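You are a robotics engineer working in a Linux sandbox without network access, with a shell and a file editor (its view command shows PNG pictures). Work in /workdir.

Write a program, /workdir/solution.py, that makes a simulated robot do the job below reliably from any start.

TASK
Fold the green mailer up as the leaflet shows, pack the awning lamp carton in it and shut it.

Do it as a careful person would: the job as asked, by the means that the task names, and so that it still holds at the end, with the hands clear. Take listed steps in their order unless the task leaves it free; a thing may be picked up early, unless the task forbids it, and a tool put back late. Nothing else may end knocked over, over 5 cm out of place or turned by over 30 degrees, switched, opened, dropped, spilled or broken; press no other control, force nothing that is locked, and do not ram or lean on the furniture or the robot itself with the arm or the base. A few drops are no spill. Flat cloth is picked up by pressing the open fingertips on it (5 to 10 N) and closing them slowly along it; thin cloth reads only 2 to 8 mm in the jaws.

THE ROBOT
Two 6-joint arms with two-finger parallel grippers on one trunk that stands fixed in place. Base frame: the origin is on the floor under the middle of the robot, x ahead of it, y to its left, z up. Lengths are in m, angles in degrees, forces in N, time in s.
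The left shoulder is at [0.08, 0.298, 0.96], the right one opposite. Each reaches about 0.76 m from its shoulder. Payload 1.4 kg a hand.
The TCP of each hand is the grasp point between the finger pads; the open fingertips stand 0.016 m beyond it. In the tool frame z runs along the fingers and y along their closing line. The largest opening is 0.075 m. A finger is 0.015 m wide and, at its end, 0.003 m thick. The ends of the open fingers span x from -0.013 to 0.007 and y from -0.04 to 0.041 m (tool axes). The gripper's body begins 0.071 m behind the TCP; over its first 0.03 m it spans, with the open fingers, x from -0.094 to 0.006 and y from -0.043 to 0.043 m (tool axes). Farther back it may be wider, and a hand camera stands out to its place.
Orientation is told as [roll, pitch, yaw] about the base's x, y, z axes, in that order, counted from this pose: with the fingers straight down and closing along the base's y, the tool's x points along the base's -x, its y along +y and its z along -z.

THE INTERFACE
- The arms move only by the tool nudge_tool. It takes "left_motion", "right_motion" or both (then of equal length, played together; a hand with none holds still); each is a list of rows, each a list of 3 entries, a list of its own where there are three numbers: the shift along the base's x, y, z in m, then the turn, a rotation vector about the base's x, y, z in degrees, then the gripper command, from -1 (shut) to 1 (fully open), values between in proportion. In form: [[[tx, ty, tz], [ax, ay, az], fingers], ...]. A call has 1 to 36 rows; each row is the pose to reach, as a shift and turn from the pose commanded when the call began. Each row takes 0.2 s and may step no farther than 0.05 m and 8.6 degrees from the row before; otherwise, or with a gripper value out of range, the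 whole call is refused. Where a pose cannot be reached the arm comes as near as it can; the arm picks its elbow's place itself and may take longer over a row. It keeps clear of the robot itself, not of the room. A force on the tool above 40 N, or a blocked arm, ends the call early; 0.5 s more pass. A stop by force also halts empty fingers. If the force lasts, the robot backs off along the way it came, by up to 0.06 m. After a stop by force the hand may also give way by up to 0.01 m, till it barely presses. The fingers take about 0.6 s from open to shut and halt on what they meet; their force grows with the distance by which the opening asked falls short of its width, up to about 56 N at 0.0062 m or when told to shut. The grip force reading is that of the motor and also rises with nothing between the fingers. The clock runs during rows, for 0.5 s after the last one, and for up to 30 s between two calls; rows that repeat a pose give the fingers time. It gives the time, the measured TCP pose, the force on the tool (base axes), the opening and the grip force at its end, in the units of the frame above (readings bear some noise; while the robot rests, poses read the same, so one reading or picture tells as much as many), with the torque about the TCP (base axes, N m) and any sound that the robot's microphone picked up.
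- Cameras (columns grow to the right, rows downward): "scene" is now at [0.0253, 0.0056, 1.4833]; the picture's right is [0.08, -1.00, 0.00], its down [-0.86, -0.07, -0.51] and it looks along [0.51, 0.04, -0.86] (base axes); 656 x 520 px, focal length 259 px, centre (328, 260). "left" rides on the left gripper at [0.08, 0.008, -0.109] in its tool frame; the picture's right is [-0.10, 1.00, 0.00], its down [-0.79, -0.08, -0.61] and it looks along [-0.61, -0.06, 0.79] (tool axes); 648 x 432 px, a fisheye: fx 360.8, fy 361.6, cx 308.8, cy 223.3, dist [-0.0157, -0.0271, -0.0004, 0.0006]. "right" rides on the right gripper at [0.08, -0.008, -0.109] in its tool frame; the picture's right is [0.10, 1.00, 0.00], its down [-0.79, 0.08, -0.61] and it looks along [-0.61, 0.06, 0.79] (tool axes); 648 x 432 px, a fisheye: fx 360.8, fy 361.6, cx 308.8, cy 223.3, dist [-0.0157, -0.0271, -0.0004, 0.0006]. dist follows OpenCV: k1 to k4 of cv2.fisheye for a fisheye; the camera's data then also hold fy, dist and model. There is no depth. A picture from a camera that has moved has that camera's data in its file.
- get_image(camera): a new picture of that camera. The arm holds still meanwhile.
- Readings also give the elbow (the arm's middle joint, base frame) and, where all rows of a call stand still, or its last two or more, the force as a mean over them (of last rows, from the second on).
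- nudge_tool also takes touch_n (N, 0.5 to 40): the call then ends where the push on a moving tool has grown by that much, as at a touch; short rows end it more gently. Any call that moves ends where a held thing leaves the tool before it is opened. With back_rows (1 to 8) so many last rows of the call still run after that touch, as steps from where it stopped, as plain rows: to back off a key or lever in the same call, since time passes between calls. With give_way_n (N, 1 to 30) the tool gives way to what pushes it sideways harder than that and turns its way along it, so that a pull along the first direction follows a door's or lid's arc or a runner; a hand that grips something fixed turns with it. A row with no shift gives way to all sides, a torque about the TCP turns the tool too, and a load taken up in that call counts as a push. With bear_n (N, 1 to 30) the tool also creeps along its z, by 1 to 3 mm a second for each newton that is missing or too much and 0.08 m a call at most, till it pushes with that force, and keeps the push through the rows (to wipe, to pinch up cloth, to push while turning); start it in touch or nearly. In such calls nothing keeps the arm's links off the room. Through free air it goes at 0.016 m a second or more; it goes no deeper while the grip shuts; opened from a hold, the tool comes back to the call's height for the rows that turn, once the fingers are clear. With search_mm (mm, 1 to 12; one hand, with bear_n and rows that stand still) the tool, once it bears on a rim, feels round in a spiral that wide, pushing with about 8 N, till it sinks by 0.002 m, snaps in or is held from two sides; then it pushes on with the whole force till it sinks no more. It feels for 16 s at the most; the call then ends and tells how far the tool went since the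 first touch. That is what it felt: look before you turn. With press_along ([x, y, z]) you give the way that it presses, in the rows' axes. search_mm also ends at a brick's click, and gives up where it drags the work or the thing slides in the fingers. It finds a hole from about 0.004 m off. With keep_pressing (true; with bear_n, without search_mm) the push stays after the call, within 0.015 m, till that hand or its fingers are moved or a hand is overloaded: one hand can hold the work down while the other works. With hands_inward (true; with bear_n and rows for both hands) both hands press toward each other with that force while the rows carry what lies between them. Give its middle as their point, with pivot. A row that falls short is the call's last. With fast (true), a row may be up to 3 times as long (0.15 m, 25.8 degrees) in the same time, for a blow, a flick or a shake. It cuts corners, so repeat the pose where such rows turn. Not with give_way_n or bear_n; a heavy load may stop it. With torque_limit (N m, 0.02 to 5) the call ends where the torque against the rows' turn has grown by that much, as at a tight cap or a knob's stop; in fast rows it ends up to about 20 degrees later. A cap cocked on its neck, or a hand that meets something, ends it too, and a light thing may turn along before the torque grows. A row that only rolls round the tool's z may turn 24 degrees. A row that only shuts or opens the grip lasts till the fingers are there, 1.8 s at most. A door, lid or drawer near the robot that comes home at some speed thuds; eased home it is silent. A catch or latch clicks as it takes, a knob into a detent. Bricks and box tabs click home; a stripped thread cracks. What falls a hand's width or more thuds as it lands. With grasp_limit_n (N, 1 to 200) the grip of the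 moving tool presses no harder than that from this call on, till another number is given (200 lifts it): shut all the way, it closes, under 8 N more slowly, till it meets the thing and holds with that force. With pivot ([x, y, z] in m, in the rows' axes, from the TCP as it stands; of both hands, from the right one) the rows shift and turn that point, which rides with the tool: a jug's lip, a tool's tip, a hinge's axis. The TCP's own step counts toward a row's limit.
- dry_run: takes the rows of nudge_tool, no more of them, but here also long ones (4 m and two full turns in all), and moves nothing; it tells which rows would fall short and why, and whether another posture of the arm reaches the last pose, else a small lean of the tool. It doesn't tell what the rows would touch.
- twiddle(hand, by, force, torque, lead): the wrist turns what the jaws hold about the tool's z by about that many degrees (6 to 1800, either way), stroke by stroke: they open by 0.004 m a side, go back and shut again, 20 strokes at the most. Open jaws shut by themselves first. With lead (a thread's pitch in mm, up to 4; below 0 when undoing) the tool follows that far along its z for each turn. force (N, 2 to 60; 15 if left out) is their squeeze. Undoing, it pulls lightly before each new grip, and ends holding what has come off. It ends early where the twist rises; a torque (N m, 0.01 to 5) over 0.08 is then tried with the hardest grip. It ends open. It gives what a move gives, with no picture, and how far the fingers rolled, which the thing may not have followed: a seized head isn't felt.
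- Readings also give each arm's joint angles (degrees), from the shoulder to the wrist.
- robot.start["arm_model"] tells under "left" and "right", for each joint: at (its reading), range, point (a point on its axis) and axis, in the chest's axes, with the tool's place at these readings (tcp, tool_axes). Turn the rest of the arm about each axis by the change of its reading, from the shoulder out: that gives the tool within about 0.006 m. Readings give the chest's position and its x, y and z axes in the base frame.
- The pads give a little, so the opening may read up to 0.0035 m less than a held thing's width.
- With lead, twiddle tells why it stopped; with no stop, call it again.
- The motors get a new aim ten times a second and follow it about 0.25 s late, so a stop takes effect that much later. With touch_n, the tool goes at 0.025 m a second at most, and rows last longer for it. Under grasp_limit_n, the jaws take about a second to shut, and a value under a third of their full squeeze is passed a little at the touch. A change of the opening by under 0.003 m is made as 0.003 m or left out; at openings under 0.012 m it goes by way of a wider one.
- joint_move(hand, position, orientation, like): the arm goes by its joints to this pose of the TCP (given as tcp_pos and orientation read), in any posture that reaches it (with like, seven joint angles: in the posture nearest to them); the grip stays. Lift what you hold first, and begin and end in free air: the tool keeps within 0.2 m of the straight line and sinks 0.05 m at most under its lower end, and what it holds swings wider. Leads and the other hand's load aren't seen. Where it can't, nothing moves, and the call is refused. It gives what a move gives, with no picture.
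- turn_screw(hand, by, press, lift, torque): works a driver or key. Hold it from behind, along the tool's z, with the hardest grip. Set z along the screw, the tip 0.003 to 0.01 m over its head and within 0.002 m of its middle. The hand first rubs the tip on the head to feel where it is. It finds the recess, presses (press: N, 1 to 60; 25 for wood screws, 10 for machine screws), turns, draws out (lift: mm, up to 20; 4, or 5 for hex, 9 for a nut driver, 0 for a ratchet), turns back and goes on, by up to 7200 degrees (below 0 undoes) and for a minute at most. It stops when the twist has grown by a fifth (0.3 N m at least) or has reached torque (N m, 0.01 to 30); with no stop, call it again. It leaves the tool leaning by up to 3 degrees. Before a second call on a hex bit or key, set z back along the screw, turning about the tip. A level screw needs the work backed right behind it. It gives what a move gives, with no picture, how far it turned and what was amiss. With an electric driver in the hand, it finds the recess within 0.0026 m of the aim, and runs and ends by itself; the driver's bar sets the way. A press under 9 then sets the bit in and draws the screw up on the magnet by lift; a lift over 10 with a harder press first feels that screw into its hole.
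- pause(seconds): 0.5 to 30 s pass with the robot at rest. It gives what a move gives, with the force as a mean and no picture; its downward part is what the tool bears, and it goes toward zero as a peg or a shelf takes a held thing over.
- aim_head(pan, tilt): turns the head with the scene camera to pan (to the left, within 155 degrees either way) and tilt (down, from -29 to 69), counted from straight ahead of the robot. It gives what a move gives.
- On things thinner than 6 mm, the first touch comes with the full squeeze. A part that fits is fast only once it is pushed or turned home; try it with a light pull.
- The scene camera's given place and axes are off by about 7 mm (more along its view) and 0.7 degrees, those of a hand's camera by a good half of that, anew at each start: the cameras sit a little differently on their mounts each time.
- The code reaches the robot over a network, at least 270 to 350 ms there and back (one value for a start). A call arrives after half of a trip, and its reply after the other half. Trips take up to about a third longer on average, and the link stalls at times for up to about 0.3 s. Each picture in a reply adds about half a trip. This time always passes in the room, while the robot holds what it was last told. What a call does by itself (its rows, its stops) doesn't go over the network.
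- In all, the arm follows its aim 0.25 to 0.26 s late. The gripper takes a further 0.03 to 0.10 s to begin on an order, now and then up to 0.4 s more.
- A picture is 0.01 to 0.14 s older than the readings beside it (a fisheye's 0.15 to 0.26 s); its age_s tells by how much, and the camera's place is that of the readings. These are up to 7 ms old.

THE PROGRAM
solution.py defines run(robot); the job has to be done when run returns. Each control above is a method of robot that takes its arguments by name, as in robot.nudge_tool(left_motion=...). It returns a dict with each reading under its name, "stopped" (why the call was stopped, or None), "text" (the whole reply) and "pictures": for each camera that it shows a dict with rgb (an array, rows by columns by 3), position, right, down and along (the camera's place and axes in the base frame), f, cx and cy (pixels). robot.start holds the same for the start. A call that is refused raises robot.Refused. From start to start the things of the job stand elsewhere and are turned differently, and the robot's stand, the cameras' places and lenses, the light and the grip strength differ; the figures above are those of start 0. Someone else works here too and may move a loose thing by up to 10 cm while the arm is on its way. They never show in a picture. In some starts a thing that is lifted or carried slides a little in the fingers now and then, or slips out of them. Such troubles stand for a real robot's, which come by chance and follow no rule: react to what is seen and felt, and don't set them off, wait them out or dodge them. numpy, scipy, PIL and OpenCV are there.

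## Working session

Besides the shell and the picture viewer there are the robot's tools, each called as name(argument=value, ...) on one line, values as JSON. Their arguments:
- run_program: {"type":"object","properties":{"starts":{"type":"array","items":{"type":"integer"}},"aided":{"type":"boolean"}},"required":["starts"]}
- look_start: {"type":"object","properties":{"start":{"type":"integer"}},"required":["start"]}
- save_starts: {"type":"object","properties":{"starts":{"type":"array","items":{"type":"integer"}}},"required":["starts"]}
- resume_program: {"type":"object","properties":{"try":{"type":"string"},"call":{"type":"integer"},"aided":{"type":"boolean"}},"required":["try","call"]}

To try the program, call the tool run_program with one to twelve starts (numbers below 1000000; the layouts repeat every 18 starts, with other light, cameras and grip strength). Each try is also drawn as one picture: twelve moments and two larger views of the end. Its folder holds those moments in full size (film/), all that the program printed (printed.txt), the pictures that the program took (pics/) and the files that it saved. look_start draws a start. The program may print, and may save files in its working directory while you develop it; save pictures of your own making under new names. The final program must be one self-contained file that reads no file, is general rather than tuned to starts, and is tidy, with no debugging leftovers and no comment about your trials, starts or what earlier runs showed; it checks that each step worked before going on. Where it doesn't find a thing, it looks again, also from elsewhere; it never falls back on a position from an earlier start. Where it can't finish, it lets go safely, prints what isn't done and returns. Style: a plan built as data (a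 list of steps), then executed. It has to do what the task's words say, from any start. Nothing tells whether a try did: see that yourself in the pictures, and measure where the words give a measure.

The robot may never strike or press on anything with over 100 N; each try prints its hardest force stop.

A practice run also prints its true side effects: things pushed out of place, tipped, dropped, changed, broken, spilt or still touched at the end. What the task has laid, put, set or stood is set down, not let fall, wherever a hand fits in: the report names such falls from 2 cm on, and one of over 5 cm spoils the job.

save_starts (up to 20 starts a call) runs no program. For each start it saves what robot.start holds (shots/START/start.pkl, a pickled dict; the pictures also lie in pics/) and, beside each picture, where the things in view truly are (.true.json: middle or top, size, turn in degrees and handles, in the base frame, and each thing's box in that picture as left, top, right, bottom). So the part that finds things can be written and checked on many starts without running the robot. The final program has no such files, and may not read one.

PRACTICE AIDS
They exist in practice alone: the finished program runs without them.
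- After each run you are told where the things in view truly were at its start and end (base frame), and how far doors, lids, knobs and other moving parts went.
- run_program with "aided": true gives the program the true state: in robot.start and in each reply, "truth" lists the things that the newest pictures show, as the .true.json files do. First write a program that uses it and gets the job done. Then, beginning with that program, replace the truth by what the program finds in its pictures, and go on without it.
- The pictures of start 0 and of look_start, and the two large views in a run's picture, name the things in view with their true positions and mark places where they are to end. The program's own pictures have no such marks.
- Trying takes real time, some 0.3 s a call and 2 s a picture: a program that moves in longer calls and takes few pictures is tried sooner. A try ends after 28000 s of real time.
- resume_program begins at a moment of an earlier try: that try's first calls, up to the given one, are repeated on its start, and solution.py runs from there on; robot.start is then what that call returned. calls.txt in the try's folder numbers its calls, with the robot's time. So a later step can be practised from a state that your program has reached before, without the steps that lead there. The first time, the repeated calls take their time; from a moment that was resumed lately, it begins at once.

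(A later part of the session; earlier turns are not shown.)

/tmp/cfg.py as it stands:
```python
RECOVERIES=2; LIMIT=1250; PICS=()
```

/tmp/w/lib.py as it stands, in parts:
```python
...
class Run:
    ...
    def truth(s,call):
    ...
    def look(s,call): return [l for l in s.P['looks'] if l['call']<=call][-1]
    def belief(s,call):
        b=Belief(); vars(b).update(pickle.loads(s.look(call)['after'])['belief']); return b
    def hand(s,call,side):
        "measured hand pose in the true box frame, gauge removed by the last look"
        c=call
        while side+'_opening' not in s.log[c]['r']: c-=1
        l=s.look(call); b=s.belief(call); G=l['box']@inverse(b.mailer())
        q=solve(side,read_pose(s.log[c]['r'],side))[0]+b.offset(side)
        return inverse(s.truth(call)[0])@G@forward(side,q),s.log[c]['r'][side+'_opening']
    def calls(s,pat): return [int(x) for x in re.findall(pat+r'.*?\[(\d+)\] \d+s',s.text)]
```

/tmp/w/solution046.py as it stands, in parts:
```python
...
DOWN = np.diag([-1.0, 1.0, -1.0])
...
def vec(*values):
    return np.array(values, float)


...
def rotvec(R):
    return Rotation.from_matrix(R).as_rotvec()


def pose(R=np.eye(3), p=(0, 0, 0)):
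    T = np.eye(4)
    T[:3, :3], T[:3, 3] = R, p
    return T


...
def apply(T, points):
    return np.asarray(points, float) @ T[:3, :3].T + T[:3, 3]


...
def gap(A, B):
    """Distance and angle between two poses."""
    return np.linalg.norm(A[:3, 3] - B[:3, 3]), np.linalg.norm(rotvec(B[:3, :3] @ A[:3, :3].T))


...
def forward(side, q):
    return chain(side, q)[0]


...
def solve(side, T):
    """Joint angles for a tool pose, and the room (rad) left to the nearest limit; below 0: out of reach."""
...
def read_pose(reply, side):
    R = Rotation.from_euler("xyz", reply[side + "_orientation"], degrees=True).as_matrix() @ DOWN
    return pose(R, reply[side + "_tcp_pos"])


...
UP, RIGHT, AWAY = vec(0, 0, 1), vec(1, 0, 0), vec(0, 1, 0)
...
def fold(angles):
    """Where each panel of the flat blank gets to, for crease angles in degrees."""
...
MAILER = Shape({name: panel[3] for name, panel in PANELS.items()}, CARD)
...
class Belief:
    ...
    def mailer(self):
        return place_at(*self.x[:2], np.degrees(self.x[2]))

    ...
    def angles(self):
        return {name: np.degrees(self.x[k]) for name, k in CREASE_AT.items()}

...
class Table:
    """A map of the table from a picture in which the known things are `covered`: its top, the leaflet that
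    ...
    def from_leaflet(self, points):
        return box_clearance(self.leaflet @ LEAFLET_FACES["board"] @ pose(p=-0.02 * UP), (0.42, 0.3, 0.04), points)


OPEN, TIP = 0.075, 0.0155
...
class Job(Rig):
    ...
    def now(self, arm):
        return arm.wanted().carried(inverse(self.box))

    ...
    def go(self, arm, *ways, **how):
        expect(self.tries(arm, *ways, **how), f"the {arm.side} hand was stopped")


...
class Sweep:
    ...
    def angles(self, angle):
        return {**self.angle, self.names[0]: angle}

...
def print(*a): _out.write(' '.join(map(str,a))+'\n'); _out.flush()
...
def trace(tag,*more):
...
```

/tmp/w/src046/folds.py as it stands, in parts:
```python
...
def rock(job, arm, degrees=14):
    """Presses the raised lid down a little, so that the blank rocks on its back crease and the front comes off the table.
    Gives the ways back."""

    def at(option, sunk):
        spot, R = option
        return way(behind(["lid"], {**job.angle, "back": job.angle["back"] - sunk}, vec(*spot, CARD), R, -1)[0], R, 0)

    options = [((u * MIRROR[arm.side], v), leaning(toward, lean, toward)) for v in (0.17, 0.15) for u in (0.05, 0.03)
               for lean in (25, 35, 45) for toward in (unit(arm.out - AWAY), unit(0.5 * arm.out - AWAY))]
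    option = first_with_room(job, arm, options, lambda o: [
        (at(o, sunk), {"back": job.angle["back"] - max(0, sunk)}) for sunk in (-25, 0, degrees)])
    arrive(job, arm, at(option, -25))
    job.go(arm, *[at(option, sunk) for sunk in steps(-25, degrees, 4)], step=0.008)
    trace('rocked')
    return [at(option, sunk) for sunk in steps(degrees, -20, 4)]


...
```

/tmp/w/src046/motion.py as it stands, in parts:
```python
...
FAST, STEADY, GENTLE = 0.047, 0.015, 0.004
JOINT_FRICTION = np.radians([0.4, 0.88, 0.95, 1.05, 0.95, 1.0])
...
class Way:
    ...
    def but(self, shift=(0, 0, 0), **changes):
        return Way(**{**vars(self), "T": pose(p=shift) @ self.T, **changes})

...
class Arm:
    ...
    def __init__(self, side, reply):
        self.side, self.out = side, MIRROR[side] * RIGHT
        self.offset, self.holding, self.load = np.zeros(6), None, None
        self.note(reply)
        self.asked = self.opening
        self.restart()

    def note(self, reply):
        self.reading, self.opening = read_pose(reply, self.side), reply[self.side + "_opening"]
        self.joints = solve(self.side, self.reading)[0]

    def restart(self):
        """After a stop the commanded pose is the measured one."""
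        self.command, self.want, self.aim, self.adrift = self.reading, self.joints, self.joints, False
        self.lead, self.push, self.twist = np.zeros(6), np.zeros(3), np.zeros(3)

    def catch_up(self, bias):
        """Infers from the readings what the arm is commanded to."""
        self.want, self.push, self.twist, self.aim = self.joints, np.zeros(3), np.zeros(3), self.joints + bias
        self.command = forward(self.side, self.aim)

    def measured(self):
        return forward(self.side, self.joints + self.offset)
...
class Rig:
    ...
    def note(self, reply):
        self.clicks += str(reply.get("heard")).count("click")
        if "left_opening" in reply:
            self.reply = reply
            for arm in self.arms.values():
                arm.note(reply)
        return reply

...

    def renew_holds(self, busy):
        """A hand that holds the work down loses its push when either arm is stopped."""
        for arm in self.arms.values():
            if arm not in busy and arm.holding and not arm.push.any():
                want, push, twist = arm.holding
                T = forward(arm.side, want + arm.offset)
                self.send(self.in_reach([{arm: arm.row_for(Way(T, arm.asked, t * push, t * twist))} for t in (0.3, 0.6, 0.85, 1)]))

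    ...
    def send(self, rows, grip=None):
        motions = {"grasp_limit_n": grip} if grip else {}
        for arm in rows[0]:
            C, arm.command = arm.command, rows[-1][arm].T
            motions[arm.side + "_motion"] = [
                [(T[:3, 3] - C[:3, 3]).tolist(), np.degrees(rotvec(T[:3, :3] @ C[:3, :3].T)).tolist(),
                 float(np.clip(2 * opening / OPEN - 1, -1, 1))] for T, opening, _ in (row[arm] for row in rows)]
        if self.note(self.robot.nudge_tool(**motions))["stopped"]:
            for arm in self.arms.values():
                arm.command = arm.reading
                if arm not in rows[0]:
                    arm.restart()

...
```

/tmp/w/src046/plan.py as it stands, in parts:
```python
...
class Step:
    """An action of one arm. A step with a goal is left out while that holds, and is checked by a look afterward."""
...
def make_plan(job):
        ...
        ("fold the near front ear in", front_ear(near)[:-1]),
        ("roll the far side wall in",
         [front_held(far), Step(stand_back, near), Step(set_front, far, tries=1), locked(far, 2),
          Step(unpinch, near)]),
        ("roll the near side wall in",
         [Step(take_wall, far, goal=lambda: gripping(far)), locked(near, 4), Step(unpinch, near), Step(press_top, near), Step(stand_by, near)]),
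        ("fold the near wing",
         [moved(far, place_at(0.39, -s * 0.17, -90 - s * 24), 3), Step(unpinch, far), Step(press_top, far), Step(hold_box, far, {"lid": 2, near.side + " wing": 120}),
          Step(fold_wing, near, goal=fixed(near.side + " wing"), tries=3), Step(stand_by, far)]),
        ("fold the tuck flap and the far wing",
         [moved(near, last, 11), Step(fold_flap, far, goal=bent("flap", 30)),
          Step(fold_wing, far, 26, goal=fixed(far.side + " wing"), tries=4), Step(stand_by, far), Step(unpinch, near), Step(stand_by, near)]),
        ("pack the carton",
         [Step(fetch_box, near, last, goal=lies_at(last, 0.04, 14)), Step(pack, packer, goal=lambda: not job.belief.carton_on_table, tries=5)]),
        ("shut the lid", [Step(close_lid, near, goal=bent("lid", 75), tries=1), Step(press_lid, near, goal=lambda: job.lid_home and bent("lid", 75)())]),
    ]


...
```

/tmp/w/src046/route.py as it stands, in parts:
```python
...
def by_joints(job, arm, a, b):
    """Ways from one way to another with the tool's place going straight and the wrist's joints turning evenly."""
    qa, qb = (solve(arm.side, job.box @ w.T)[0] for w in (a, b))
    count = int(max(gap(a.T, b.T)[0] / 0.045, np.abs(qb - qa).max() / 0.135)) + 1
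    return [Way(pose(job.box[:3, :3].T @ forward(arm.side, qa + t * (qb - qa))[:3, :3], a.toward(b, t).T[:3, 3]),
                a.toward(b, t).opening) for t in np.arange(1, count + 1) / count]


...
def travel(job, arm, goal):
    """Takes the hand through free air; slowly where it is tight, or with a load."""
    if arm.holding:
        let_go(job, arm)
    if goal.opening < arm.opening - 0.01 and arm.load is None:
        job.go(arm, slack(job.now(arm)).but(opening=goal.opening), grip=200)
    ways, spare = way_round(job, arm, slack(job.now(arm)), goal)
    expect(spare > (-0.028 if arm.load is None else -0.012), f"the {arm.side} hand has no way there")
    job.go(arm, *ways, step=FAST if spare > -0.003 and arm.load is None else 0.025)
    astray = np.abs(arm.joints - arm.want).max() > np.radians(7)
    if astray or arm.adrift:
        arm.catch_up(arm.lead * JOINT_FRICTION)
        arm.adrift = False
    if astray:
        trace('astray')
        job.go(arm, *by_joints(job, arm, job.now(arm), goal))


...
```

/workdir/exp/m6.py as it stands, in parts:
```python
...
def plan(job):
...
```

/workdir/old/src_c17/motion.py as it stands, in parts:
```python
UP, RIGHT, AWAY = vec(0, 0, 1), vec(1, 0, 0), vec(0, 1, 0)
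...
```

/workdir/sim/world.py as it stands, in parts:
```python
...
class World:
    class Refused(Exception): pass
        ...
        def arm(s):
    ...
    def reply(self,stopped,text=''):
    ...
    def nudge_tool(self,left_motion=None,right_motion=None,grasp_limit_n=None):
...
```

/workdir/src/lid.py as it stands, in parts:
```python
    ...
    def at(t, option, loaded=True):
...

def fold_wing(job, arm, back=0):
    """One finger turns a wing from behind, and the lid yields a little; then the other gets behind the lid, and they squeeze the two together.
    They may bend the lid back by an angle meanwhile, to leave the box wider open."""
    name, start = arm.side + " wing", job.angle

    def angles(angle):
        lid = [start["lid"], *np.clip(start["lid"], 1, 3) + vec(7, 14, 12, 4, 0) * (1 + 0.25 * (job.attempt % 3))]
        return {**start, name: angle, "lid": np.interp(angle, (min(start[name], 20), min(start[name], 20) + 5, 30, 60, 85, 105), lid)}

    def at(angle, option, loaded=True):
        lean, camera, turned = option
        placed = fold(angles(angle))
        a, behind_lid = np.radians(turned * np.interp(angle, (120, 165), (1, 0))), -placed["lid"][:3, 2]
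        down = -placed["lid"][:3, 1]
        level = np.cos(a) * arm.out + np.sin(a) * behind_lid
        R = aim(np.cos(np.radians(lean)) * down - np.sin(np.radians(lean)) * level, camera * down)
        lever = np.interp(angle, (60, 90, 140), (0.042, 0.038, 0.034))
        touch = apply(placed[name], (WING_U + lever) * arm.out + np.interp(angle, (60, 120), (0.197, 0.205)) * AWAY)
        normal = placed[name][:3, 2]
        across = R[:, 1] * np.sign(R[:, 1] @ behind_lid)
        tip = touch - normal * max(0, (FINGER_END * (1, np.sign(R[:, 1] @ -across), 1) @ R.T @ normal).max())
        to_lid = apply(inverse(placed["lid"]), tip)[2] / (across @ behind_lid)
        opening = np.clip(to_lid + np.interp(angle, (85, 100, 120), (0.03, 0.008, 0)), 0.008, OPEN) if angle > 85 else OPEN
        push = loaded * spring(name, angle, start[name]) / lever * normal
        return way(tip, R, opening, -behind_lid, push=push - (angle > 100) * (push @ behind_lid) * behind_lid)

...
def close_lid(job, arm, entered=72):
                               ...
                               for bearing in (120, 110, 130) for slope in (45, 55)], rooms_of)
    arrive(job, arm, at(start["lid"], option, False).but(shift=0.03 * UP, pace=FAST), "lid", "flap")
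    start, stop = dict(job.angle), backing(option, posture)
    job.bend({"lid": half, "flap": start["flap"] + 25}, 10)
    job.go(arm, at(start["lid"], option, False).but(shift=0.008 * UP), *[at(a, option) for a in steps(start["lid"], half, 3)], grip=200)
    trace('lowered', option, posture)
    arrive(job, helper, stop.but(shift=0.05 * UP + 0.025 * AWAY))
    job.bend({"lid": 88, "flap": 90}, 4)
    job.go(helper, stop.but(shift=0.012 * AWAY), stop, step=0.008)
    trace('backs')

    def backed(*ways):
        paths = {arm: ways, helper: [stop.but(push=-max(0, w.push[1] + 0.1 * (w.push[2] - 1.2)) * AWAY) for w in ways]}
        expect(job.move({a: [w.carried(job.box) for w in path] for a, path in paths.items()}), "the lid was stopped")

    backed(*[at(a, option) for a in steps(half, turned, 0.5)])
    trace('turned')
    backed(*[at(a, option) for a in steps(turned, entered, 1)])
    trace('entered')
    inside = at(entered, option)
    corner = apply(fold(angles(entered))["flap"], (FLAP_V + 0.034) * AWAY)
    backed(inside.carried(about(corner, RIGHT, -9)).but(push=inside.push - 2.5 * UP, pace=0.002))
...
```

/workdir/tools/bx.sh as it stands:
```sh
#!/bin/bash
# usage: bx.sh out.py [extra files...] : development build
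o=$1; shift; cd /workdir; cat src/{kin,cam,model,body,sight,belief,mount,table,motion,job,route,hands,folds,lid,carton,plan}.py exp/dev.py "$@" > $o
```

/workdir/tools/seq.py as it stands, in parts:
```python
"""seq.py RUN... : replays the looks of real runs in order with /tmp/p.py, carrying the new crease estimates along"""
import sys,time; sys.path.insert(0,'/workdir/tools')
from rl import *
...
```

```bash
cd /workdir; cut -c1-330 runs/047_start0/log.txt
```

```text
    look 5 l [502,357] box[3,12]-1 carton[2,1]+1  
    look 8 r [385,298] box[6,7]-1 carton[2,1]+1  
[-13.0, -21.799999999999994, -4.2] [-13.0, -21.8, -4.2]
    look 12 r [422,217] box[9,6]-1 carton[2,2]+1  
  holds [17] 31s @394,272,-82 r[59,-29,2]w0 
force [0.6, -2.1, 20.6]
healthy mean err [-0.3 -0.  -1.4  0.1  0.2 -0.1]
spoilt mean err [ 7.6 -6.2  6.9 -2.   0.3 -0.3]
force [0.3, -0.8, 18.5]
sync 1.1 s moved [-7,9,-2] to cmd [3,2,6] None [0.0, -2.5, 18.6] time_s: 49.5|left_tcp_pos: [0.3229, 0.5144, 0.9102]|left_orientation: [-11.1, -21.2, -3.0]|left_wrist_force: [1.4, 0.6, 1.6]|left_moment: [-0.02, -0.03, 0.08]|left_opening: 0.075|left_gripper_force: 0
synced mean err [-0.2 -0.6 -0.9  0.1  0.1 -0.1]
force [-0.9, -2.2, 18.8]
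sync 1.1 s moved [0,1,-1] to cmd [3,-1,-1] None [-1.2, -1.4, 19.7] time_s: 58.8|left_tcp_pos: [0.3224, 0.5117, 0.9029]|left_orientation: [-13.6, -21.1, -3.8]|left_wrist_force: [2.2, 2.8, 0.5]|left_moment: [-0.09, 0.01, -0.04]|left_opening: 0.075|left_gripper_force: 0
again mean err [-0.2 -0.9 -1.8  0.2  0.2  0. ]
low healthy mean err [ 0.2  1.8 -5.2 -0.5 -0.5  0.2]
sync 1.0 s moved [1,-2,0] to cmd [-7,-1,-5] None [-0.1, -2.9, 19.6] time_s: 83.4|left_tcp_pos: [0.3613, 0.4657, 0.7981]|left_orientation: [-45.8, 6.4, 6.3]|left_wrist_force: [2.2, 3.4, -1.3]|left_moment: [0.02, 0.03, -0.03]|left_opening: 0.0|left_gripper_force: 40.1|l
low synced mean err [ 1.5  1.4 -4.5 -0.4 -0.6  0.3]
force [-4.0, -7.4, 19.8] 0.0
END front=0 LO=0 RO=0 back=0 LI=-0 RI=-0 LW=0 lid=-0 RW=0 carton [571,79,16] 19 95s
real 277 cpu 6
```

```bash
cd /workdir; for s in 181 195 187; do awk '/STAGE 12/,0' runs/046_start$s/log.txt | cut -c1-190 | head -34; done; cat src/carton.py; grep -n "def nudge_tool" -B3 -A45 sim/run.py | cut -c1-220
```

```text
STAGE 12 pack the carton
== pack r [389] 856s @376,-142,-72  
      packing -0.003
      aside 0.029
    look 390 r [601,154] box[2,-7]-2 carton[-2,0]+0 RI:90/86 LI:93/86 
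  taken [394] 868s @376,-142,-72 r[457,-72,13]w52 
    look 396 r [449,0] box[2,-7]-2 RI:90/86 
  set [399] 880s @376,-142,-72 r[322,-198,13]w51 
    look 400 r [554,170] box[2,-7]-2 carton[-2,0]-0 RI:90/86 
== pack r [402] 882s @376,-142,-72  
      packing -0.004
    look 403 r [536,152] box[2,-7]-2 carton[-1,0]-0 RI:90/86 
   TEXT 406 right hand SHORT: row 2 (row 2: the arm would meet the robot's body; short by 0.007 m and 0.0 degrees)
  taken [408] 894s @376,-142,-72 r[324,-195,13]w51 
    look 411 r [378,117] box[2,-7]-2 RI:90/86 LI:93/86 
  set [414] 911s @374,-142,-73 tilt(2, 2) r[27,-8,21]w51 
  packed 0.84 [ 8. -3.] [417] 918s @371,-147,-73  RW=92
    look 417 r [426,209] box[3,-8]-2 RI:90/86 RW:103/92 LI:93/86 
STAGE 13 shut the lid
== close_lid r [419] 918s @371,-147,-73  
    look 421 r [414,141] box[3,-8]-2 RI:90/86 RW:103/92 LI:93/86 
  lowered (-0.02, 14, 18) (120, 55, 0.005) [424] 935s @371,-147,-73 r[-19,-32,154]w43 lid=40 flap=80
    look 426 l [323,166] box[3,-8]-1 RI:90/86 RW:103/92 LI:93/86 
  backs [429] 946s @371,-147,-73 l[-27,64,39]w0 r[-20,-33,153]w43 
  turned [430] 950s @371,-148,-73 l[-25,59,39]w0 r[-18,-37,114]w41 lid=57 flap=115
  entered [431] 954s @372,-148,-72 l[-24,58,39]w0 r[-16,-44,78]w45 lid=76
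  tipped [432] 956s @373,-148,-72 tilt(8, 10) l[-24,62,38]w0 r[-17,-33,83]w45 lid=82
  shut [434] 962s @365,-150,-70 l[-22,69,39]w0 r[-23,-75,58]w75 lid=91 flap=89
  home True -0.0034 [435] 963s @365,-150,-70 l[-11,107,115]w0 r[-23,-74,57]w75 
    look 439 lr [421,421,267] box[2,-8]-2 RI:90/86 RW:103/92 lid:86/91 LI:93/86 
    look 442 r [419,267] box[2,-8]-2 RI:90/86 RW:103/92 lid:87/91 LI:93/86 
The mailer is folded, packed and shut.
END RI=86 RO=90 RW=92 back=91 front=89 lid=91 LI=86 flap=88 LO=90 LW=103 carton [4,4,19] -17 1015s
real 4563 cpu 75
STAGE 12 pack the carton
== pack r [395] 860s @386,141,-107  
      packing -0.189
      aside -0.061
    look 397 r [556,151] box[1,-15]+0 carton[-3,3]+1 LI:90/86 RT:93/88 
    look 400 r [559,154] box[1,-15]+0 carton[-2,4]-0 LI:90/86 RT:93/88 
== pack r [402] 875s @386,141,-107  
      packing -0.092
      aside 0.011
    look 403 r [605,142] box[0,-15]+0 carton[-2,3]+0 LI:90/86 RT:93/88 
  taken [407] 887s @386,141,-107 r[200,320,16]w60 
   TEXT 409 stopped in row 5 (right hand): the held thing left the tool
carry: the right hand was stopped
carry: the jaws are empty
carry: the jaws are empty
pack: the carton has slipped from the jaws
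    look 410 r [559,156] box[0,-15]+0 carton[-1,3]-0 LI:90/86 RT:93/88 MOVED
== pack r [412] 896s @386,141,-107  
      packing 0.001
      aside 0.013
    look 413 r [602,142] box[0,-15]+0 carton[-1,3]-0 LI:90/86 RT:93/88 
  taken [417] 908s @386,141,-107 r[201,302,17]w61 
    look 419 r [476,241] box[0,-15]+0 LI:90/86 RT:93/88 
  set [422] 919s @386,141,-107 r[377,37,12]w53 
    look 423 r [591,240] box[1,-15]+0 carton[3,2]+1 LI:90/86 RT:93/88 
== pack r [425] 921s @386,141,-107  
      packing 0.005
    look 426 r [557,342] box[0,-15]+0 carton[2,2]+1 LI:90/86 RT:93/88 
  taken [430] 931s @386,141,-107 r[376,31,9]w51 
    look 432 r [264,44] box[1,-15]+0 LI:90/86 RT:93/88 
  set [435] 947s @386,142,-107 r[23,-28,16]w51 
  packed 0.71 [ 1. -2.] [438] 953s @383,142,-108  
    look 438 r [469,319] box[1,-15]+1 LI:90/86 RT:93/88 
STAGE 13 shut the lid
STAGE 12 pack the carton
== pack r [386] 849s @374,137,-108  
      packing -0.161
      aside -0.057
    look 388 r [485,92] box[-3,-6]+0 carton[-1,3]+1 LI:90/86 
    look 391 r [496,132] box[-3,-6]+0 carton[0,4]+1 LI:90/86 
== pack r [393] 863s @374,137,-108  
      packing -0.095
      aside 0.013
    look 394 r [541,132] box[-3,-6]+0 carton[0,2]+0 LI:90/86 
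  taken [398] 876s @374,137,-108 r[151,372,20]w58 
    look 400 r [459,163] box[-4,-6]+0 RT:93/89 LI:90/86 
  set [403] 891s @374,137,-108 r[407,80,17]w51 
    look 404 r [597,275] box[-3,-7]+0 carton[1,-3]+1 RT:93/89 LI:90/86 
== pack r [406] 893s @374,137,-108  
      packing 0.007
      aside 0.011
    look 407 r [579,220] box[-3,-6]+0 carton[0,-1]+1 RT:93/89 LI:90/86 
  taken [411] 904s @374,137,-108 r[406,75,9]w51 
    look 413 r [460,214] box[-3,-6]+0 RT:93/89 LI:90/86 
  set [416] 915s @374,137,-108 r[369,59,9]w51 
    look 417 r [563,261] box[-3,-6]+0 carton[-1,-1]-0 RT:93/89 LI:90/86 
== pack r [419] 917s @374,137,-108  
      packing 0.007
    look 420 r [545,225] box[-3,-6]+0 carton[0,-1]+0 RT:93/89 LI:90/86 
  taken [424] 927s @374,137,-108 r[364,69,8]w51 
    look 426 r [242,28,242,27] box[-3,-6]+0 RT:93/89 LI:90/86 flap:45/53 
  set [429] 944s @374,137,-108 r[4,-14,16]w51 
  packed 0.6 [ 1. -2.] [432] 950s @374,137,-108  
    look 432 r [455,311] box[-3,-6]+0 RT:93/89 LI:90/86 
STAGE 13 shut the lid
== close_lid l [434] 950s @374,137,-108  
    look 436 l [455,157] box[-3,-6]+0 RT:93/89 LI:90/86 
  lowered (-0.02, 14, 18) (120, 45, 0.005) [439] 968s @374,137,-108 l[15,-37,151]w44 lid=44 flap=76


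HALF_TURNS = [pose(rz(a)) for a in (0, np.pi)]

# Grips across the carton's width, in its frame: the hand's lean along it, its place along it, and the camera's side.
CARTON_GRIPS = [way(vec(shift, 0, 0.002 - 0.008 * np.cos(np.radians(lean))), leaning(-RIGHT, lean, camera * RIGHT), OPEN)
                for lean, shift, camera in ((24, -0.02, -1), (32, -0.02, -1), (24, -0.004, -1), (32, -0.004, -1), (12, -0.02, -1), (0, 0.015, 1),
                                            (15, 0, 1), (30, -0.01, 1), (42, -0.025, -1), (42, -0.025, 1))]


def descent(put):
    """The ways by which the carton comes down at its place, clear of the lid."""
    return [put.but(shift=h * UP - back * AWAY, opening=0) for h, back in ((0.09, 0.03), (0.075, 0.006), (0.012, 0))]


def carton_move(job, arm, goals, skews=((0, 0),), need=0.01):
    """How much room a hand has to take the carton and set it down, with its grip and its ways there.
    The jaws may be tilted and turned a little against the carton, which then settles in them."""
    placed, found = fold(job.angle), []

    def to_take(w):
        return (room(job, arm, w.but(shift=h * UP), placed) for h in (0, 0.06, 0.03))

    def to_put(w):
        yield from to_take(w)
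        yield from (room(job, arm, above.but(opening=0.055), placed) + 0.006 for above in descent(w)[:2])

    for grip in CARTON_GRIPS:
        takes = [grip.carried(inverse(job.box) @ job.carton @ H @ pose(rz(np.radians(b)) @ rx(np.radians(a)))) for a, b in skews for H in HALF_TURNS]
        puts = [grip.but(opening=0.062).carried(inverse(job.box) @ goal @ H) for goal in goals for H in HALF_TURNS]
        take, put = best_of(takes, to_take, need), best_of(puts, to_put, need)
        found.append((min(*to_take(take), *to_put(put)), grip, take, put))
        if found[-1][0] >= need:
            break
    return max(found, key=lambda f: f[0])


def move_carton(job, arm, grip, take, put):
    """Takes the carton and sets it down; if the way is barred, it is set back."""
    on_carton = take.carried(inverse(job.carton) @ job.box)
    arrive(job, arm, take.but(shift=0.06 * UP))
    origin = on_carton.carried(job.carton)
    take = origin.carried(inverse(job.box))
    job.go(arm, take.but(shift=0.03 * UP), take, step=0.012)
    job.go(arm, *[take.but(opening=0)] * 3, grip=9 + 3 * min(job.attempt, 2))
    trace('taken')
    expect(arm.opening > 0.045, "the jaws have missed the carton")
    arm.load, job.belief.carton_on_table = apply(inverse(grip.T), CARTON_POINTS), False
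    if not any(carry(job, arm, put) and job.look(arm) and lower(job, arm, put) for _ in range(2)):
        put = origin.carried(inverse(job.box))
        if carry(job, arm, put):
            lower(job, arm, put)
    arm.load, held, there = None, arm.opening > 0.045, slack(job.now(arm)).but(opening=put.opening)
    job.put(CARTON_AT, arm.measured() @ inverse(grip.T), 0.012)
    expect(held, "the carton has slipped from the jaws")
    job.tries(arm, there, there, there.but(shift=0.06 * UP), grip=200, step=0.02)


def carry(job, arm, put):
    """Lifts the carton, if the hand still has it, and takes it over its place; tells whether it got there."""
    here = slack(job.now(arm))
    try:
        expect(arm.opening > 0.045, "the jaws are empty")
        job.go(arm, here.but(shift=0.012 * UP, pace=0.002), here.but(shift=max(0.012, 0.075 - here.T[2, 3]) * UP), step=0.02)
        travel(job, arm, descent(put)[0])
    except Failed as failure:
        print(f"carry: {failure}")
        return False
    return True


def lower(job, arm, put):
    """Lowers the carton till it bears; tells whether it got to its place."""
    job.tries(arm, *descent(put)[1:], put.but(opening=0, push=-UP, pace=GENTLE), step=0.015)
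    trace('set')
    return job.measured(arm)[2, 3] < put.T[2, 3] + 0.015


def draw_carton(job, arm):
    """Shut fingers reach over the carton's far edge and draw it toward the shoulder."""
    inward = unit((arm_base(arm.side) - job.carton[:3, 3]) * (1, 1, 0))
    near = np.sign(inward @ job.carton[:3, :3])

    def at(option, distance, force=0):
        tip = apply(job.carton, vec(0.032, -CARTON_SIZE[1] / 2, 0) * near + 0.012 * UP) - 0.018 * inward
        R = leaning(inward, option[0], inward) @ rz(np.radians(option[1]))
        return way(tip + distance * inward, R, 0, push=force * (0.4 * inward - UP)).carried(inverse(job.box))

    option = first_with_room(job, arm, [(lean, roll) for lean in range(30, 76, 3) for roll in (0, 45, -45, 70, -70)], lambda o: [
        (at(o, d, 2).but(shift=h * UP), {}) for d in (0, 0.08) for h in (0, 0.025)], 0.008)
    arrive(job, arm, at(option, 0).but(shift=0.025 * UP))
    job.go(arm, at(option, 0).but(shift=0.02 * UP), at(option, 0).but(pace=GENTLE), at(option, 0, 2), at(option, 0.08, 2),
           at(option, 0.08), at(option, 0.075).but(shift=0.05 * UP), step=0.012)
    job.put(CARTON_AT, pose(p=0.06 * inward) @ job.carton, 0.02)


def bare_places(job, arm):
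    """Poses for the carton on the bare table, handy for an arm and clear of the work; the best first."""
    handy = vec(0.34, -0.23 * MIRROR[arm.side])

    def merit(T):
        points = apply(T, CARTON_POINTS)
        spare = min(job.table.from_edge(points) - 0.02, job.table.from_others(points) - 0.04, from_work(job, points) - 0.015, 0)
        return 10 * min(spare, job.table.from_leaflet(points).min() - 0.08) - np.linalg.norm(T[:2, 3] - handy)

    shifts = [vec(x, y * MIRROR[arm.side]) for x in np.arange(-0.06, 0.25, 0.03) for y in np.arange(-0.33, 0.07, 0.03)]
    places = sorted((place_at(*handy + shift, yaw) @ CARTON_LYING for shift in shifts for yaw in (0, 45, 90, 135)), key=merit, reverse=True)
    return places[:10]


def set_aside(job, arm):
    """Brings the carton to a bare place beside the work, or at least nearer."""
    free, *move = carton_move(job, arm, bare_places(job, arm), [(0, 0), *[(a, b) for a in (0, -12, 12) for b in (-15, 15)]])
    trace('aside', round(free, 3))
    if free > 0.008:
        move_carton(job, arm, *move)
    else:
        draw_carton(job, arm)


def in_box(job):
    return np.all(np.abs(apply(inverse(job.box) @ job.carton, CARTON_POINTS))[:, :2] < (HALF_U, HALF_V))


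def pack(job, arm):
    """Lays the carton in the box, if the hand can take it there from where it lies; else it is brought to a better place."""
    if not in_box(job):
        places = [pose(rz(-MIRROR[arm.side] * np.radians(turned)), (0, v, CARD)) @ CARTON_LYING
                  for turned, v in ((0, -0.004), (0, -0.012), (9, -0.009), (17, -0.005))]
        free, *move = carton_move(job, arm, [job.box @ T for T in places], need=0.008)
        trace('packing', round(free, 3))
        if free < 0.001 - 0.007 * job.attempt or job.attempt == 2:
            return set_aside(job, arm)
        move_carton(job, arm, *move)
    for make_way in (stand_by, park):
        make_way(job, arm)
        view = job.view()
        found, share = search(view, job.table.evidence(view, CARTON), CARTON, CARTON_FACES, job.carton, 90)
        trace('packed', round(share, 2), (1e3 * (inverse(job.box) @ found)[:2, 3]).round())
        if share > 0.45:
            job.put(CARTON_AT, found)
            job.belief.carton_on_table = not in_box(job)
            return
```

```bash
cd /workdir; ls sim; grep -n "def nudge_tool" -A42 sim/*.py | cut -c1-240 | sed 's/^sim\/[a-z]*.py-//' ; grep -n "adrift" src/*.py
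```

```text
extra.py
leaflets.json
run.py
states.json
world.py
sim/world.py:137:    def nudge_tool(self,left_motion=None,right_motion=None,grasp_limit_n=None):
138-        M={s:r for s,r in zip(SIDES,(left_motion,right_motion)) if r}; n=len(next(iter(M.values()))); self.calls+=1
139-        assert 1<=n<=36 and all(len(r)==n for r in M.values())
140-        C=dict(self.cmd); rows={s:[pose(turn(np.radians(a))@C[s][:3,:3],C[s][:3,3]+t) for t,a,g in r] for s,r in M.items()}
141-        for s in M:
142-            for A,B in zip([C[s]]+rows[s],rows[s]):
143-                dd,a=gap(A,B)
144-                if dd>0.0501 or a>np.radians(8.61): raise self.Refused('row too long')
145-            if any(abs(g)>1 for _,_,g in M[s]): raise self.Refused('gripper value')
146-            if grasp_limit_n: self.limit[s]=grasp_limit_n
147-        self.wait(0.18); stopped=None; text=''; short=[]; G0={s:self.opening(s) for s in SIDES}
148-        for i in range(n):
149-            P={s:rows[s][i] if s in M else C[s] for s in SIDES}; only=all(gap(P[s],self.cmd[s])[0]<1e-6 and gap(P[s],self.cmd[s])[1]<1e-5 for s in M); changed=False
150-            for s in M: g=(M[s][i][2]+1)*0.0375; changed|=abs(g-self.grip[s])>1e-4; self.grip[s]=g
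151-            Q,why=self.shortfall(P,G0,M)
152-            if why and 'reach' not in why and self.depth<0.012: short.append(i+1); reason=why; who=list(M)[0]; by=(self.depth+0.001,0.01)
153-            elif why:
154-                short.append(i+1); reason=why
155-                Q={s:np.clip(solve(s,P[s])[0],JOINT_LOW,JOINT_HIGH) if 'reach' in why and s in M else self.goal[s] for s in SIDES}; asked=P; P={s:forward(s,Q[s]) if s in M else P[s] for s in SIDES}
156-                who=max(M,key=lambda s:gap(P[s],asked[s])[0]); by=gap(P[who],asked[who])
157-            A=dict(self.goal); self.cmd=P; steps=max(10,int(max(np.abs(Q[s]-A[s]).max() for s in M)/0.025))
158-            for k in range(steps+(80 if only and changed else 0)):
159-                if k>=steps and all(abs(self.d.qvel[self.m.joint(s+'F0').dofadr[0]])<0.003 for s in M): break
160-                for s in M: self.goal[s]=A[s]+(Q[s]-A[s])*min(1,(k+1)/steps)
161-                self.tick()
162-                if k%5==4:
163-                    for s in M:
164-                        F=self.load(s); lag=gap(forward(s,self.aim[s]),forward(s,self.q(s)))[0]; slow=np.abs(self.d.qvel[self.m.joint(s+'J0').dofadr[0]:][:6]).max()<0.2; self.hard=max(self.hard,F); self.lag=max(getattr(self
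165-                        if F>38 or (slow and np.abs(self.aim[s]-self.q(s)).max()>0.265): stopped=f'stopped in row {i+1} ({s} hand): {F:.0f} N, lag {lag:.3f} '+' '.join(f'{a}|{b}:{f:.0f}' for (a,b),f in sorted(self.contacts(
166-                    if stopped: break
167-            if stopped:
168-                self.note(stopped)
169-                for s in SIDES: self.goal[s]=self.q(s); self.cmd[s]=forward(s,self.goal[s])
170-                break
171-            if short: break
172-        if short: text=f"{who} hand out of reach, approached as far as the arm can: row {short[0]} (row {short[0]}: {reason}; short by {by[0]:.3f} m and {np.degrees(by[1]):.1f} degrees)\n"
173-        self.wait(0.5); r=self.reply(stopped,text+(stopped or '')); self.wait(0.18); return r
174-    def pause(self,seconds):
175-        self.calls+=1; self.wait(min(seconds,3)+0.35); self.d.time+=max(0,seconds-3); th=self.d.qpos[self.qa]
176-        if seconds>3: c=(self.P['sett']+0.075*min(1,seconds/30))*(th-np.radians(15)); self.set=np.where((th>0.3)&(self.set>0),np.maximum(self.set,c),self.set)
177-        return self.reply(None)
178-    def aim_head(self,pan,tilt):
179-        self.calls+=1; H=lambda p,t: pose(rz(np.radians(p))@ry(np.radians(t)),(0,0,1.51)); self.sceneT=H(pan,tilt)@inverse(H(*self.head))@self.sceneT; self.head=[pan,tilt]; self.wait(1); return self.reply(None)
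src/motion.py:81:        self.command, self.want, self.aim, self.adrift = self.reading, self.joints, self.joints, False
src/motion.py:206:            arm.adrift |= arm.side == short[1]
src/route.py:107:    if astray or arm.adrift:
src/route.py:109:        arm.adrift = False
```

```bash
cd /workdir; cat > /tmp/w/t_rock.py <<'EOF'
exec(open('/tmp/w/lib.py').read())
import glob,sys
for d in sorted(glob.glob('/workdir/runs/046_start*'))+['x/045_start170','x/044_start150','x/045_start178']:
    name=d.split('/')[-1]; R=Run(name); c=R.calls('rocked')[0]
    T=Table.__new__(Table); vars(T).update(R.P['table'])
    b=R.belief(c); a0=R.truth(R.look(c)['call']+2)[1]; a=R.truth(c)[1]
    tilt=[t['tilt'] for t in R.log[c]['r']['truth'] if t['name']=='green mailer']
    def clear(back): return round(1e3*T.from_leaflet(apply(b.mailer(),np.vstack([apply(M,MAILER.rings[n]) for n,M in fold({'back':back}).items()]))).min())
    s=[k[:-7] for k in R.log[c]['kw'] if 'motion' in k][0]; H,o=R.hand(c,s)
    print(name[-3:],int(name[-3:])%18,'tilt',tilt,'belief back',round(b.angles()['back'],1),'lid',round(b.angles()['lid'],1),'true before',a0['back'],a0['lid'],'rocked',a['back'],a['lid'],a['flap'],'front',a['front'],'leaflet',clear(36),clear(22),clear(19),'tip',(apply(H,TIP*UP)*1e3).round(),'at',b.mailer()[:2,3].round(3)*1e3)
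EOF
python3 /tmp/w/t_rock.py | sed 's/  */ /g'
```

```text
180 0 tilt [13] belief back 35.5 lid -0.2 true before 35.6 -0.4 rocked 35.4 -0.4 -0.0 front 0.1 leaflet 112 60 50 tip [-50. 158. 45.] at [415. 168.]
181 1 tilt [11] belief back 35.4 lid 0.2 true before 36.1 -0.2 rocked 35.7 -0.2 0.0 front 0.0 leaflet 77 46 40 tip [ 51. 164. 49.] at [ 455. -175.]
183 3 tilt [12] belief back 34.6 lid -0.2 true before 35.0 -0.8 rocked 34.9 -0.8 0.0 front 0.4 leaflet 113 61 51 tip [-49. 161. 46.] at [417. 164.]
185 5 tilt [7] belief back 35.3 lid -0.3 true before 35.5 -0.4 rocked 35.2 6.5 5.4 front 0.4 leaflet 13 -19 -19 tip [-49. 157. 58.] at [417. 165.]
186 6 tilt [7] belief back 39.5 lid -4.3 true before 39.5 -4.1 rocked 38.8 2.3 3.8 front 0.8 leaflet 11 -19 -18 tip [-49. 152. 57.] at [413. 165.]
187 7 tilt [11] belief back 34.5 lid -0.2 true before 34.8 -0.9 rocked 34.7 -0.9 0.0 front 1.0 leaflet 63 11 1 tip [-49. 160. 45.] at [415. 165.]
188 8 tilt [8] belief back 33.7 lid 0.0 true before 33.6 0.0 rocked 32.1 8.5 6.3 front 0.4 leaflet 11 -19 -18 tip [-49. 158. 54.] at [417. 206.]
189 9 tilt [7] belief back 38.7 lid -4.4 true before 38.9 -3.8 rocked 38.6 2.5 4.1 front 0.7 leaflet 11 -18 -19 tip [-49. 156. 59.] at [416. 155.]
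190 10 tilt [9] belief back 39.6 lid -1.0 true before 39.6 -0.7 rocked 39.0 4.8 4.3 front 0.6 leaflet 12 -19 -18 tip [-47. 153. 60.] at [432. 206.]
192 12 tilt [12] belief back 35.2 lid -0.4 true before 35.3 -0.5 rocked 35.2 -0.5 -0.0 front 0.2 leaflet 73 21 11 tip [-48. 158. 45.] at [413. 203.]
195 15 tilt [11] belief back 36.6 lid 0.2 true before 36.8 -0.1 rocked 36.2 -0.1 0.0 front 0.0 leaflet 110 58 48 tip [-49. 158. 49.] at [413. 171.]
197 17 tilt [12] belief back 35.7 lid 0.3 true before 36.2 -0.2 rocked 35.8 -0.2 -0.0 front 0.0 leaflet 109 57 47 tip [-46. 160. 47.] at [420. 166.]
170 8 tilt [8] belief back 34.2 lid -0.1 true before 34.0 -0.1 rocked 32.0 8.6 6.7 front 0.4 leaflet 6 -18 -20 tip [-52. 159. 56.] at [420. 208.]
150 6 tilt [7] belief back 39.1 lid -4.4 true before 39.3 -4.0 rocked 38.9 2.0 3.9 front 0.8 leaflet 10 -17 -18 tip [-51. 154. 58.] at [415. 157.]
178 16 tilt [13] belief back 36.1 lid -0.2 true before 35.7 -0.6 rocked 35.6 -0.6 -0.0 front 0.6 leaflet 69 17 7 tip [-51. 158. 46.] at [415. 169.]
```

```bash
cd /workdir; cat > /tmp/w/t_rock2.py <<'EOF'
exec(open('/tmp/w/lib.py').read())
import glob,sys
out=[]
for d in sorted(glob.glob('/workdir/runs/04[456]_start*')):
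    name=d.split('/')[-1]
    try: R=Run(name); c=R.calls('rocked')[0]
    except Exception: continue
    tilt=[t['tilt'] for t in R.log[c]['r']['truth'] if t['name']=='green mailer']
    s=[k[:-7] for k in R.log[c]['kw'] if 'motion' in k][0]; want,off,_=R.log[c]['want'][s]; q=solve(s,read_pose(R.log[c]['r'],s))[0]
    out.append((tilt[0],round((forward(s,q+off)-forward(s,want+off))[2,3]*1e3),round(R.truth(c)[1]['lid'])))
print(sorted(out))
EOF
python3 /tmp/w/t_rock2.py
python3 - <<'EOF'
import sys; sys.path.insert(0,'/workdir/tools'); from ed import sub
sub('src/motion.py',
('''        self.asked = self.opening
        self.restart()
''','''        self.asked = self.opening
        self.restart()
        self.adrift = False
'''),
('''        """After a stop the commanded pose is the measured one."""
        self.command, self.want, self.aim, self.adrift = self.reading, self.joints, self.joints, False
''','''        """After a stop the commanded pose is the measured one; as that is only roughly known, the arm is adrift."""
        self.command, self.want, self.aim, self.adrift = self.reading, self.joints, self.joints, True
'''),
('''        self.command = forward(self.side, self.aim)

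    def measured''','''        self.command, self.adrift = forward(self.side, self.aim), True

    def measured'''),
('''    def renew_holds(self, busy):''','''    def renew_command(self, arm):
        """Rows only tell changes. This tells an arm in full the pose that it is taken to be commanded to."""
        orientation = Rotation.from_matrix(arm.command[:3, :3] @ DOWN).as_euler("xyz", degrees=True)
        try:
            self.note(self.robot.joint_move(hand=arm.side, position=arm.command[:3, 3].tolist(), orientation=orientation.tolist(),
                                            like=self.reply[arm.side + "_joint angles"]))
        except self.robot.Refused:
            return
        arm.adrift = False
        if self.reply["stopped"]:
            for each in self.arms.values():
                each.restart()

    def renew_holds(self, busy):'''),
('''                arm.command = arm.reading
                if arm not in''','''                arm.command, arm.adrift = arm.reading, True
                if arm not in'''))
sub('src/route.py',
('''    astray = np.abs(arm.joints - arm.want).max() > np.radians(7)
    if astray or arm.adrift:
        arm.catch_up(arm.lead * JOINT_FRICTION)
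        arm.adrift = False
    if astray:
        trace('astray')
        job.go(arm, *by_joints(job, arm, job.now(arm), goal))
''','''    if np.abs(arm.joints - arm.want).max() > np.radians(7):
        trace('astray')
        arm.catch_up(arm.lead * JOINT_FRICTION)
        job.go(arm, *by_joints(job, arm, job.now(arm), goal))
    if arm.adrift:
        job.renew_command(arm)
        trace('renewed', not arm.adrift)
'''))
sub('src/folds.py',
('''comes off the table.
    Gives the ways back."""''','''comes off the table.
    Where the lid's end has come to rest on something, that takes a firmer push. Gives the ways back."""'''),
('''step=0.008)
    trace('rocked')
''','''step=0.008)
    short = (job.measured(arm) - at(option, degrees).T)[2, 3]
    if short > 0.005:
        job.go(arm, at(option, degrees).but(shift=-min(short, 0.009) * UP), step=GENTLE)
    trace('rocked', round(short * 1e3))
'''))
sub('src/lid.py',
('''def fold_wing(job, arm, back=0):
    """One finger turns a wing from behind, and the lid yields a little; then the other gets behind the lid, and they squeeze the two together.
    They may bend the lid back by an angle meanwhile, to leave the box wider open."""
    name, start = arm.side + " wing", job.angle
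''','''def fold_wing(job, arm, slackness, back=0):
    """One finger turns a wing from behind, and the lid yields by its slackness; then the other gets behind the lid, and they squeeze
    the two together. They may bend the lid back by an angle meanwhile, to leave the box wider open."""
    name, start = arm.side + " wing", job.angle
    slackness += (0, 0.5, -0.5)[job.attempt % 3]
'''),
("vec(7, 14, 12, 4, 0) * (1 + 0.25 * (job.attempt % 3))]","vec(4, 8, 8, 4, 0) + slackness * vec(3, 6, 4, 0, 0)]"),
("(60, 90, 140), (0.042, 0.038, 0.034))","(60, 90, 140), (0.035 + 0.007 * min(slackness, 1), 0.038, 0.034))"),
("(60, 120), (0.197, 0.205)) * AWAY)","(60, 120), (0.205 - 0.008 * min(slackness, 1), 0.205)) * AWAY)"))
sub('src/plan.py',("Step(fold_wing, near, goal","Step(fold_wing, near, 0.5, goal"),("Step(fold_wing, far, 26,","Step(fold_wing, far, 1, 26,"))
sub('sim/world.py',('''    def pause(self,seconds):''','''    def joint_move(self,hand,position,orientation,like):
        from scipy.spatial.transform import Rotation
        T=pose(Rotation.from_euler('xyz',orientation,degrees=True).as_matrix()@np.diag([-1.,1,-1]),position); C=self.cmd[hand]
        if gap(T,C)[0]>0.04 or gap(T,C)[1]>0.14: raise self.Refused('far')
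        return self.nudge_tool(**{hand+'_motion':[[(T-C)[:3,3],np.degrees(rotvec(T[:3,:3]@C[:3,:3].T)),self.grip[hand]/0.0375-1]]})
    def pause(self,seconds):'''))
EOF
grep -n "def reply" -A8 sim/world.py | cut -c1-260
```

```text
[(7, 10, 2), (7, 12, 2), (7, 14, 2), (7, 15, 6), (8, 12, 2), (8, 14, 8), (8, 15, 9), (9, 9, 4), (9, 11, 5), (10, 6, -1), (10, 7, 4), (10, 9, 5), (11, 3, 0), (11, 4, -1), (11, 4, -1), (11, 4, 0), (11, 4, 0), (11, 5, -1), (11, 5, -1), (11, 5, 0), (11, 5, 0), (11, 6, 0), (11, 6, 0), (11, 6, 2), (11, 6, 5), (11, 7, 4), (12, 3, 0), (12, 3, 0), (12, 4, -1), (12, 4, 0), (12, 4, 0), (12, 6, 7), (13, 2, -1), (13, 3, 0), (14, 1, -1)]
116:    def reply(self,stopped,text=''):
117-        r=dict(stopped=stopped,text=text+' '.join(self.sound),time_s=round(self.d.time,1),**({'heard':', '.join(self.sound)} if self.sound else {})); self.sound=[]; r['head pan, tilt']=list(self.head)
118-        for k,s in enumerate(SIDES):
119-            q=self.q(s); T=forward(s,q); W=self.wrench(s); g=MIRROR[s]; a=np.degrees(q)
120-            r.update({s+'_tcp_pos':T[:3,3].round(4).tolist(),s+'_orientation':Rotation.from_matrix(T[:3,:3]@DOWN).as_euler('xyz',degrees=True).round(1).tolist(),s+'_wrist_force':W[:3].round(1).tolist(),s+'_moment':W[3:].round(2).tolist(),
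121-                s+'_opening':round(max(0.002*self.pinching(s),self.opening(s)),4),s+'_gripper_force':round(max(0,-self.d.actuator_force[12+2*k]),1),s+'_joint angles':np.round([g*a[0],a[1],0,a[2]+90,a[3]+90,g*a[4]+90,g*a[5]],1).tolist()})
122-        if self.aided:
123-            def thing(n,T,h): return dict(name=n,centre=apply(T,(0,0,h)).tolist(),yaw=np.degrees(np.arctan2(T[1,0],T[0,0])),tilt=round(np.degrees(np.arccos(min(1,T[2,2])))))
124-            r['truth']=[thing('green mailer',self.body('floor'),CARD/2),thing('awning lamp carton',self.body('carton'),0)]+[dict(name='green mailer '+LONG[n],now=round(a,1)) for n,a in self.angles().items()]
```

```bash
cd /workdir; python3 - <<'EOF'
import sys; sys.path.insert(0,'/workdir/tools'); from ed import sub
sub('src/folds.py',('''    if short > 0.005:
        job.go(arm, at(option, degrees).but(shift=-min(short, 0.009) * UP), step=GENTLE)''','''    if short > 0.007:
        job.go(arm, at(option, degrees).but(shift=-min(short - 0.004, 0.009) * UP), step=GENTLE)'''))
s=open('src/lid.py').read().replace('slackness','softness'); open('src/lid.py','w').write(s)
EOF
tools/bx.sh /tmp/p.py; tools/sum.sh /tmp/p.py "frm=10 upto=12 recover=0" 1 8; grep -hE "turned|squeezed|renew|slipped" /tmp/o1.txt /tmp/o8.txt | cut -c1-150;  tools/sum.sh /tmp/p.py "frm=5 upto=6 recover=0" 5 8; grep -hE "rocked|under|holds|renew" /tmp/o5.txt /tmp/o8.txt | cut -c1-150; tools/sum.sh /tmp/p.py "upto=1 recover=0" 3 7; grep -hE "TEXT|renew" /tmp/o3.txt /tmp/o7.txt | cut -c1-150
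```

```text
1 OK lid=-12 flap=60 LW=105 RW=103 carton [452,-25,16] -129 783s | fold_wing: the right wing has slipped 
8 OK lid=-9 flap=61 LW=101 RW=105 carton [201,391,16] 156 788s | fold_wing: the right wing has slipped 
  turned (70, -1, 0) [338] 655s @393,-161,-115 l[-16,-4,6]w2 r[99,51,142]w47 lid=2 RW=91
  squeezed [339] 658s @397,-155,-115 l[-15,-5,6]w2 r[80,64,144]w4 RW=176
fold_wing: the right wing has slipped
  turned (70, -1, 8) [346] 669s @396,-155,-115 l[-15,-5,6]w2 r[92,45,140]w47 
  squeezed [347] 673s @396,-153,-115 l[-14,-5,6]w2 r[72,64,146]w4 RW=177
  turned (80, 1, 8) [383] 745s @386,-148,-72 tilt(4, 4) l[-96,53,135]w47 r[49,-68,44]w2 lid=2 flap=65 LW=91
  squeezed [384] 749s @389,-153,-74 tilt(3, 3) l[-80,62,135]w4 r[48,-68,44]w2 lid=-4 LW=176
  turned (70, -1, 0) [343] 658s @388,166,-65 l[-93,55,147]w47 r[15,-11,6]w2 LW=102
  squeezed [344] 662s @389,165,-65 l[-69,65,148]w4 r[15,-11,6]w2 LW=177
  turned (80, 1, 8) [381] 736s @365,150,-108 tilt(1, 1) l[-53,-66,32]w2 r[98,52,139]w47 lid=-4 flap=61 RW=91
  squeezed [382] 740s @368,158,-107 l[-53,-65,30]w2 r[87,65,140]w4 lid=0 RW=175
fold_wing: the right wing has slipped
  turned (80, 1, 15) [389] 749s @361,148,-109 tilt(1, 2) l[-52,-66,31]w2 r[88,53,142]w48 
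  squeezed [390] 752s @362,152,-109 tilt(1, 1) l[-52,-65,30]w2 r[72,64,143]w4 lid=1 RW=177
5 OK lid=-3 flap=3 LW=-3 RW=0 carton [403,-65,16] 90 431s |  
8 OK lid=0 flap=4 LW=-2 RW=-0 carton [410,209,16] 131 409s |  
  rocked 7 [200] 354s @421,167,-91 tilt(18, 23) l[-52,154,48]w0 r[6,-147,49]w0 lid=14 flap=11
  under [201] 358s @423,166,-91 tilt(20, 25) l[-52,153,47]w0 r[6,-122,3]w0 back=39
  holds [206] 369s @420,165,-90 l[-7,32,6]w0 r[4,-119,3]w0 front=22 back=34 lid=1 flap=5
  rocked 5 [187] 334s @417,220,-85 tilt(17, 19) l[-50,156,42]w0 r[31,-151,49]w0 lid=17 flap=10
  under [188] 337s @418,220,-85 tilt(19, 21) l[-50,156,41]w0 r[33,-127,3]w0 
  holds [193] 348s @416,218,-84 l[23,29,6]w0 r[30,-126,3]w0 front=17 lid=2 flap=5
3 FAIL lid=0 flap=0 LW=0 RW=0 carton [451,59,16] 58 83s | drag: the jaws have missed the card | drag: the jaws have missed the card | lay the blank out and start its side panels: drag has not worked | KeyError: 'too many failures' 
7 OK lid=0 flap=0 LW=1 RW=1 carton [315,414,16] 45 117s |  
```

```bash
cd /workdir; cat > /tmp/x.py <<'EOF'
_travel=travel
def travel(job,arm,goal): arm.adrift=True; _travel(job,arm,goal)
EOF
tools/bx.sh /tmp/q.py /tmp/x.py; python3 sim/run.py /tmp/q.py 7 frm=12 upto=13 recover=0 film=0 2>&1 | cut -c1-140 | tail -14; printf "RECOVERIES=3; LIMIT=1350; PICS=()\n" > /tmp/cfg.py; tools/bx.sh solution.py /tmp/cfg.py; rm -rf /tmp/w/src048; cp -r src /tmp/w/src048
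```

```text
    look 425 r [554,295] box[2,-2]+0 carton[-1,2]-0 r[-2,-1,-2] flap:34/57 
  taken [429] 832s @367,148,-109 r[364,107,12]w52 
  renewed True [432] 841s @367,148,-109 r[23,-43,106]w52 
    look 432 r [198,38] box[2,-2]+0 r[-1,2,-1] flap:34/57 
  set [435] 845s @367,148,-109 r[23,-15,16]w52 
  renewed True [438] 852s @367,148,-109  
  packed 0.86 [  2. -10.] [439] 852s @367,148,-109  
    look 439 r [464,312] box[2,-1]+0 r[-2,0,1] flap:34/58 
The mailer is folded, packed and shut.
  renewed True [443] 857s @367,148,-109  
  renewed True [445] 862s @367,148,-109  
END front=89 back=90 lid=-6 flap=58 LO=90 LI=90 LW=100 RO=90 RI=90 RW=100 carton [3,-11,19] 171 862s

sim 863 real 29 {'k': 1.11, 'mu_f': 0.61, 'mu_c': 0.48, 'sett': 0.58}
```

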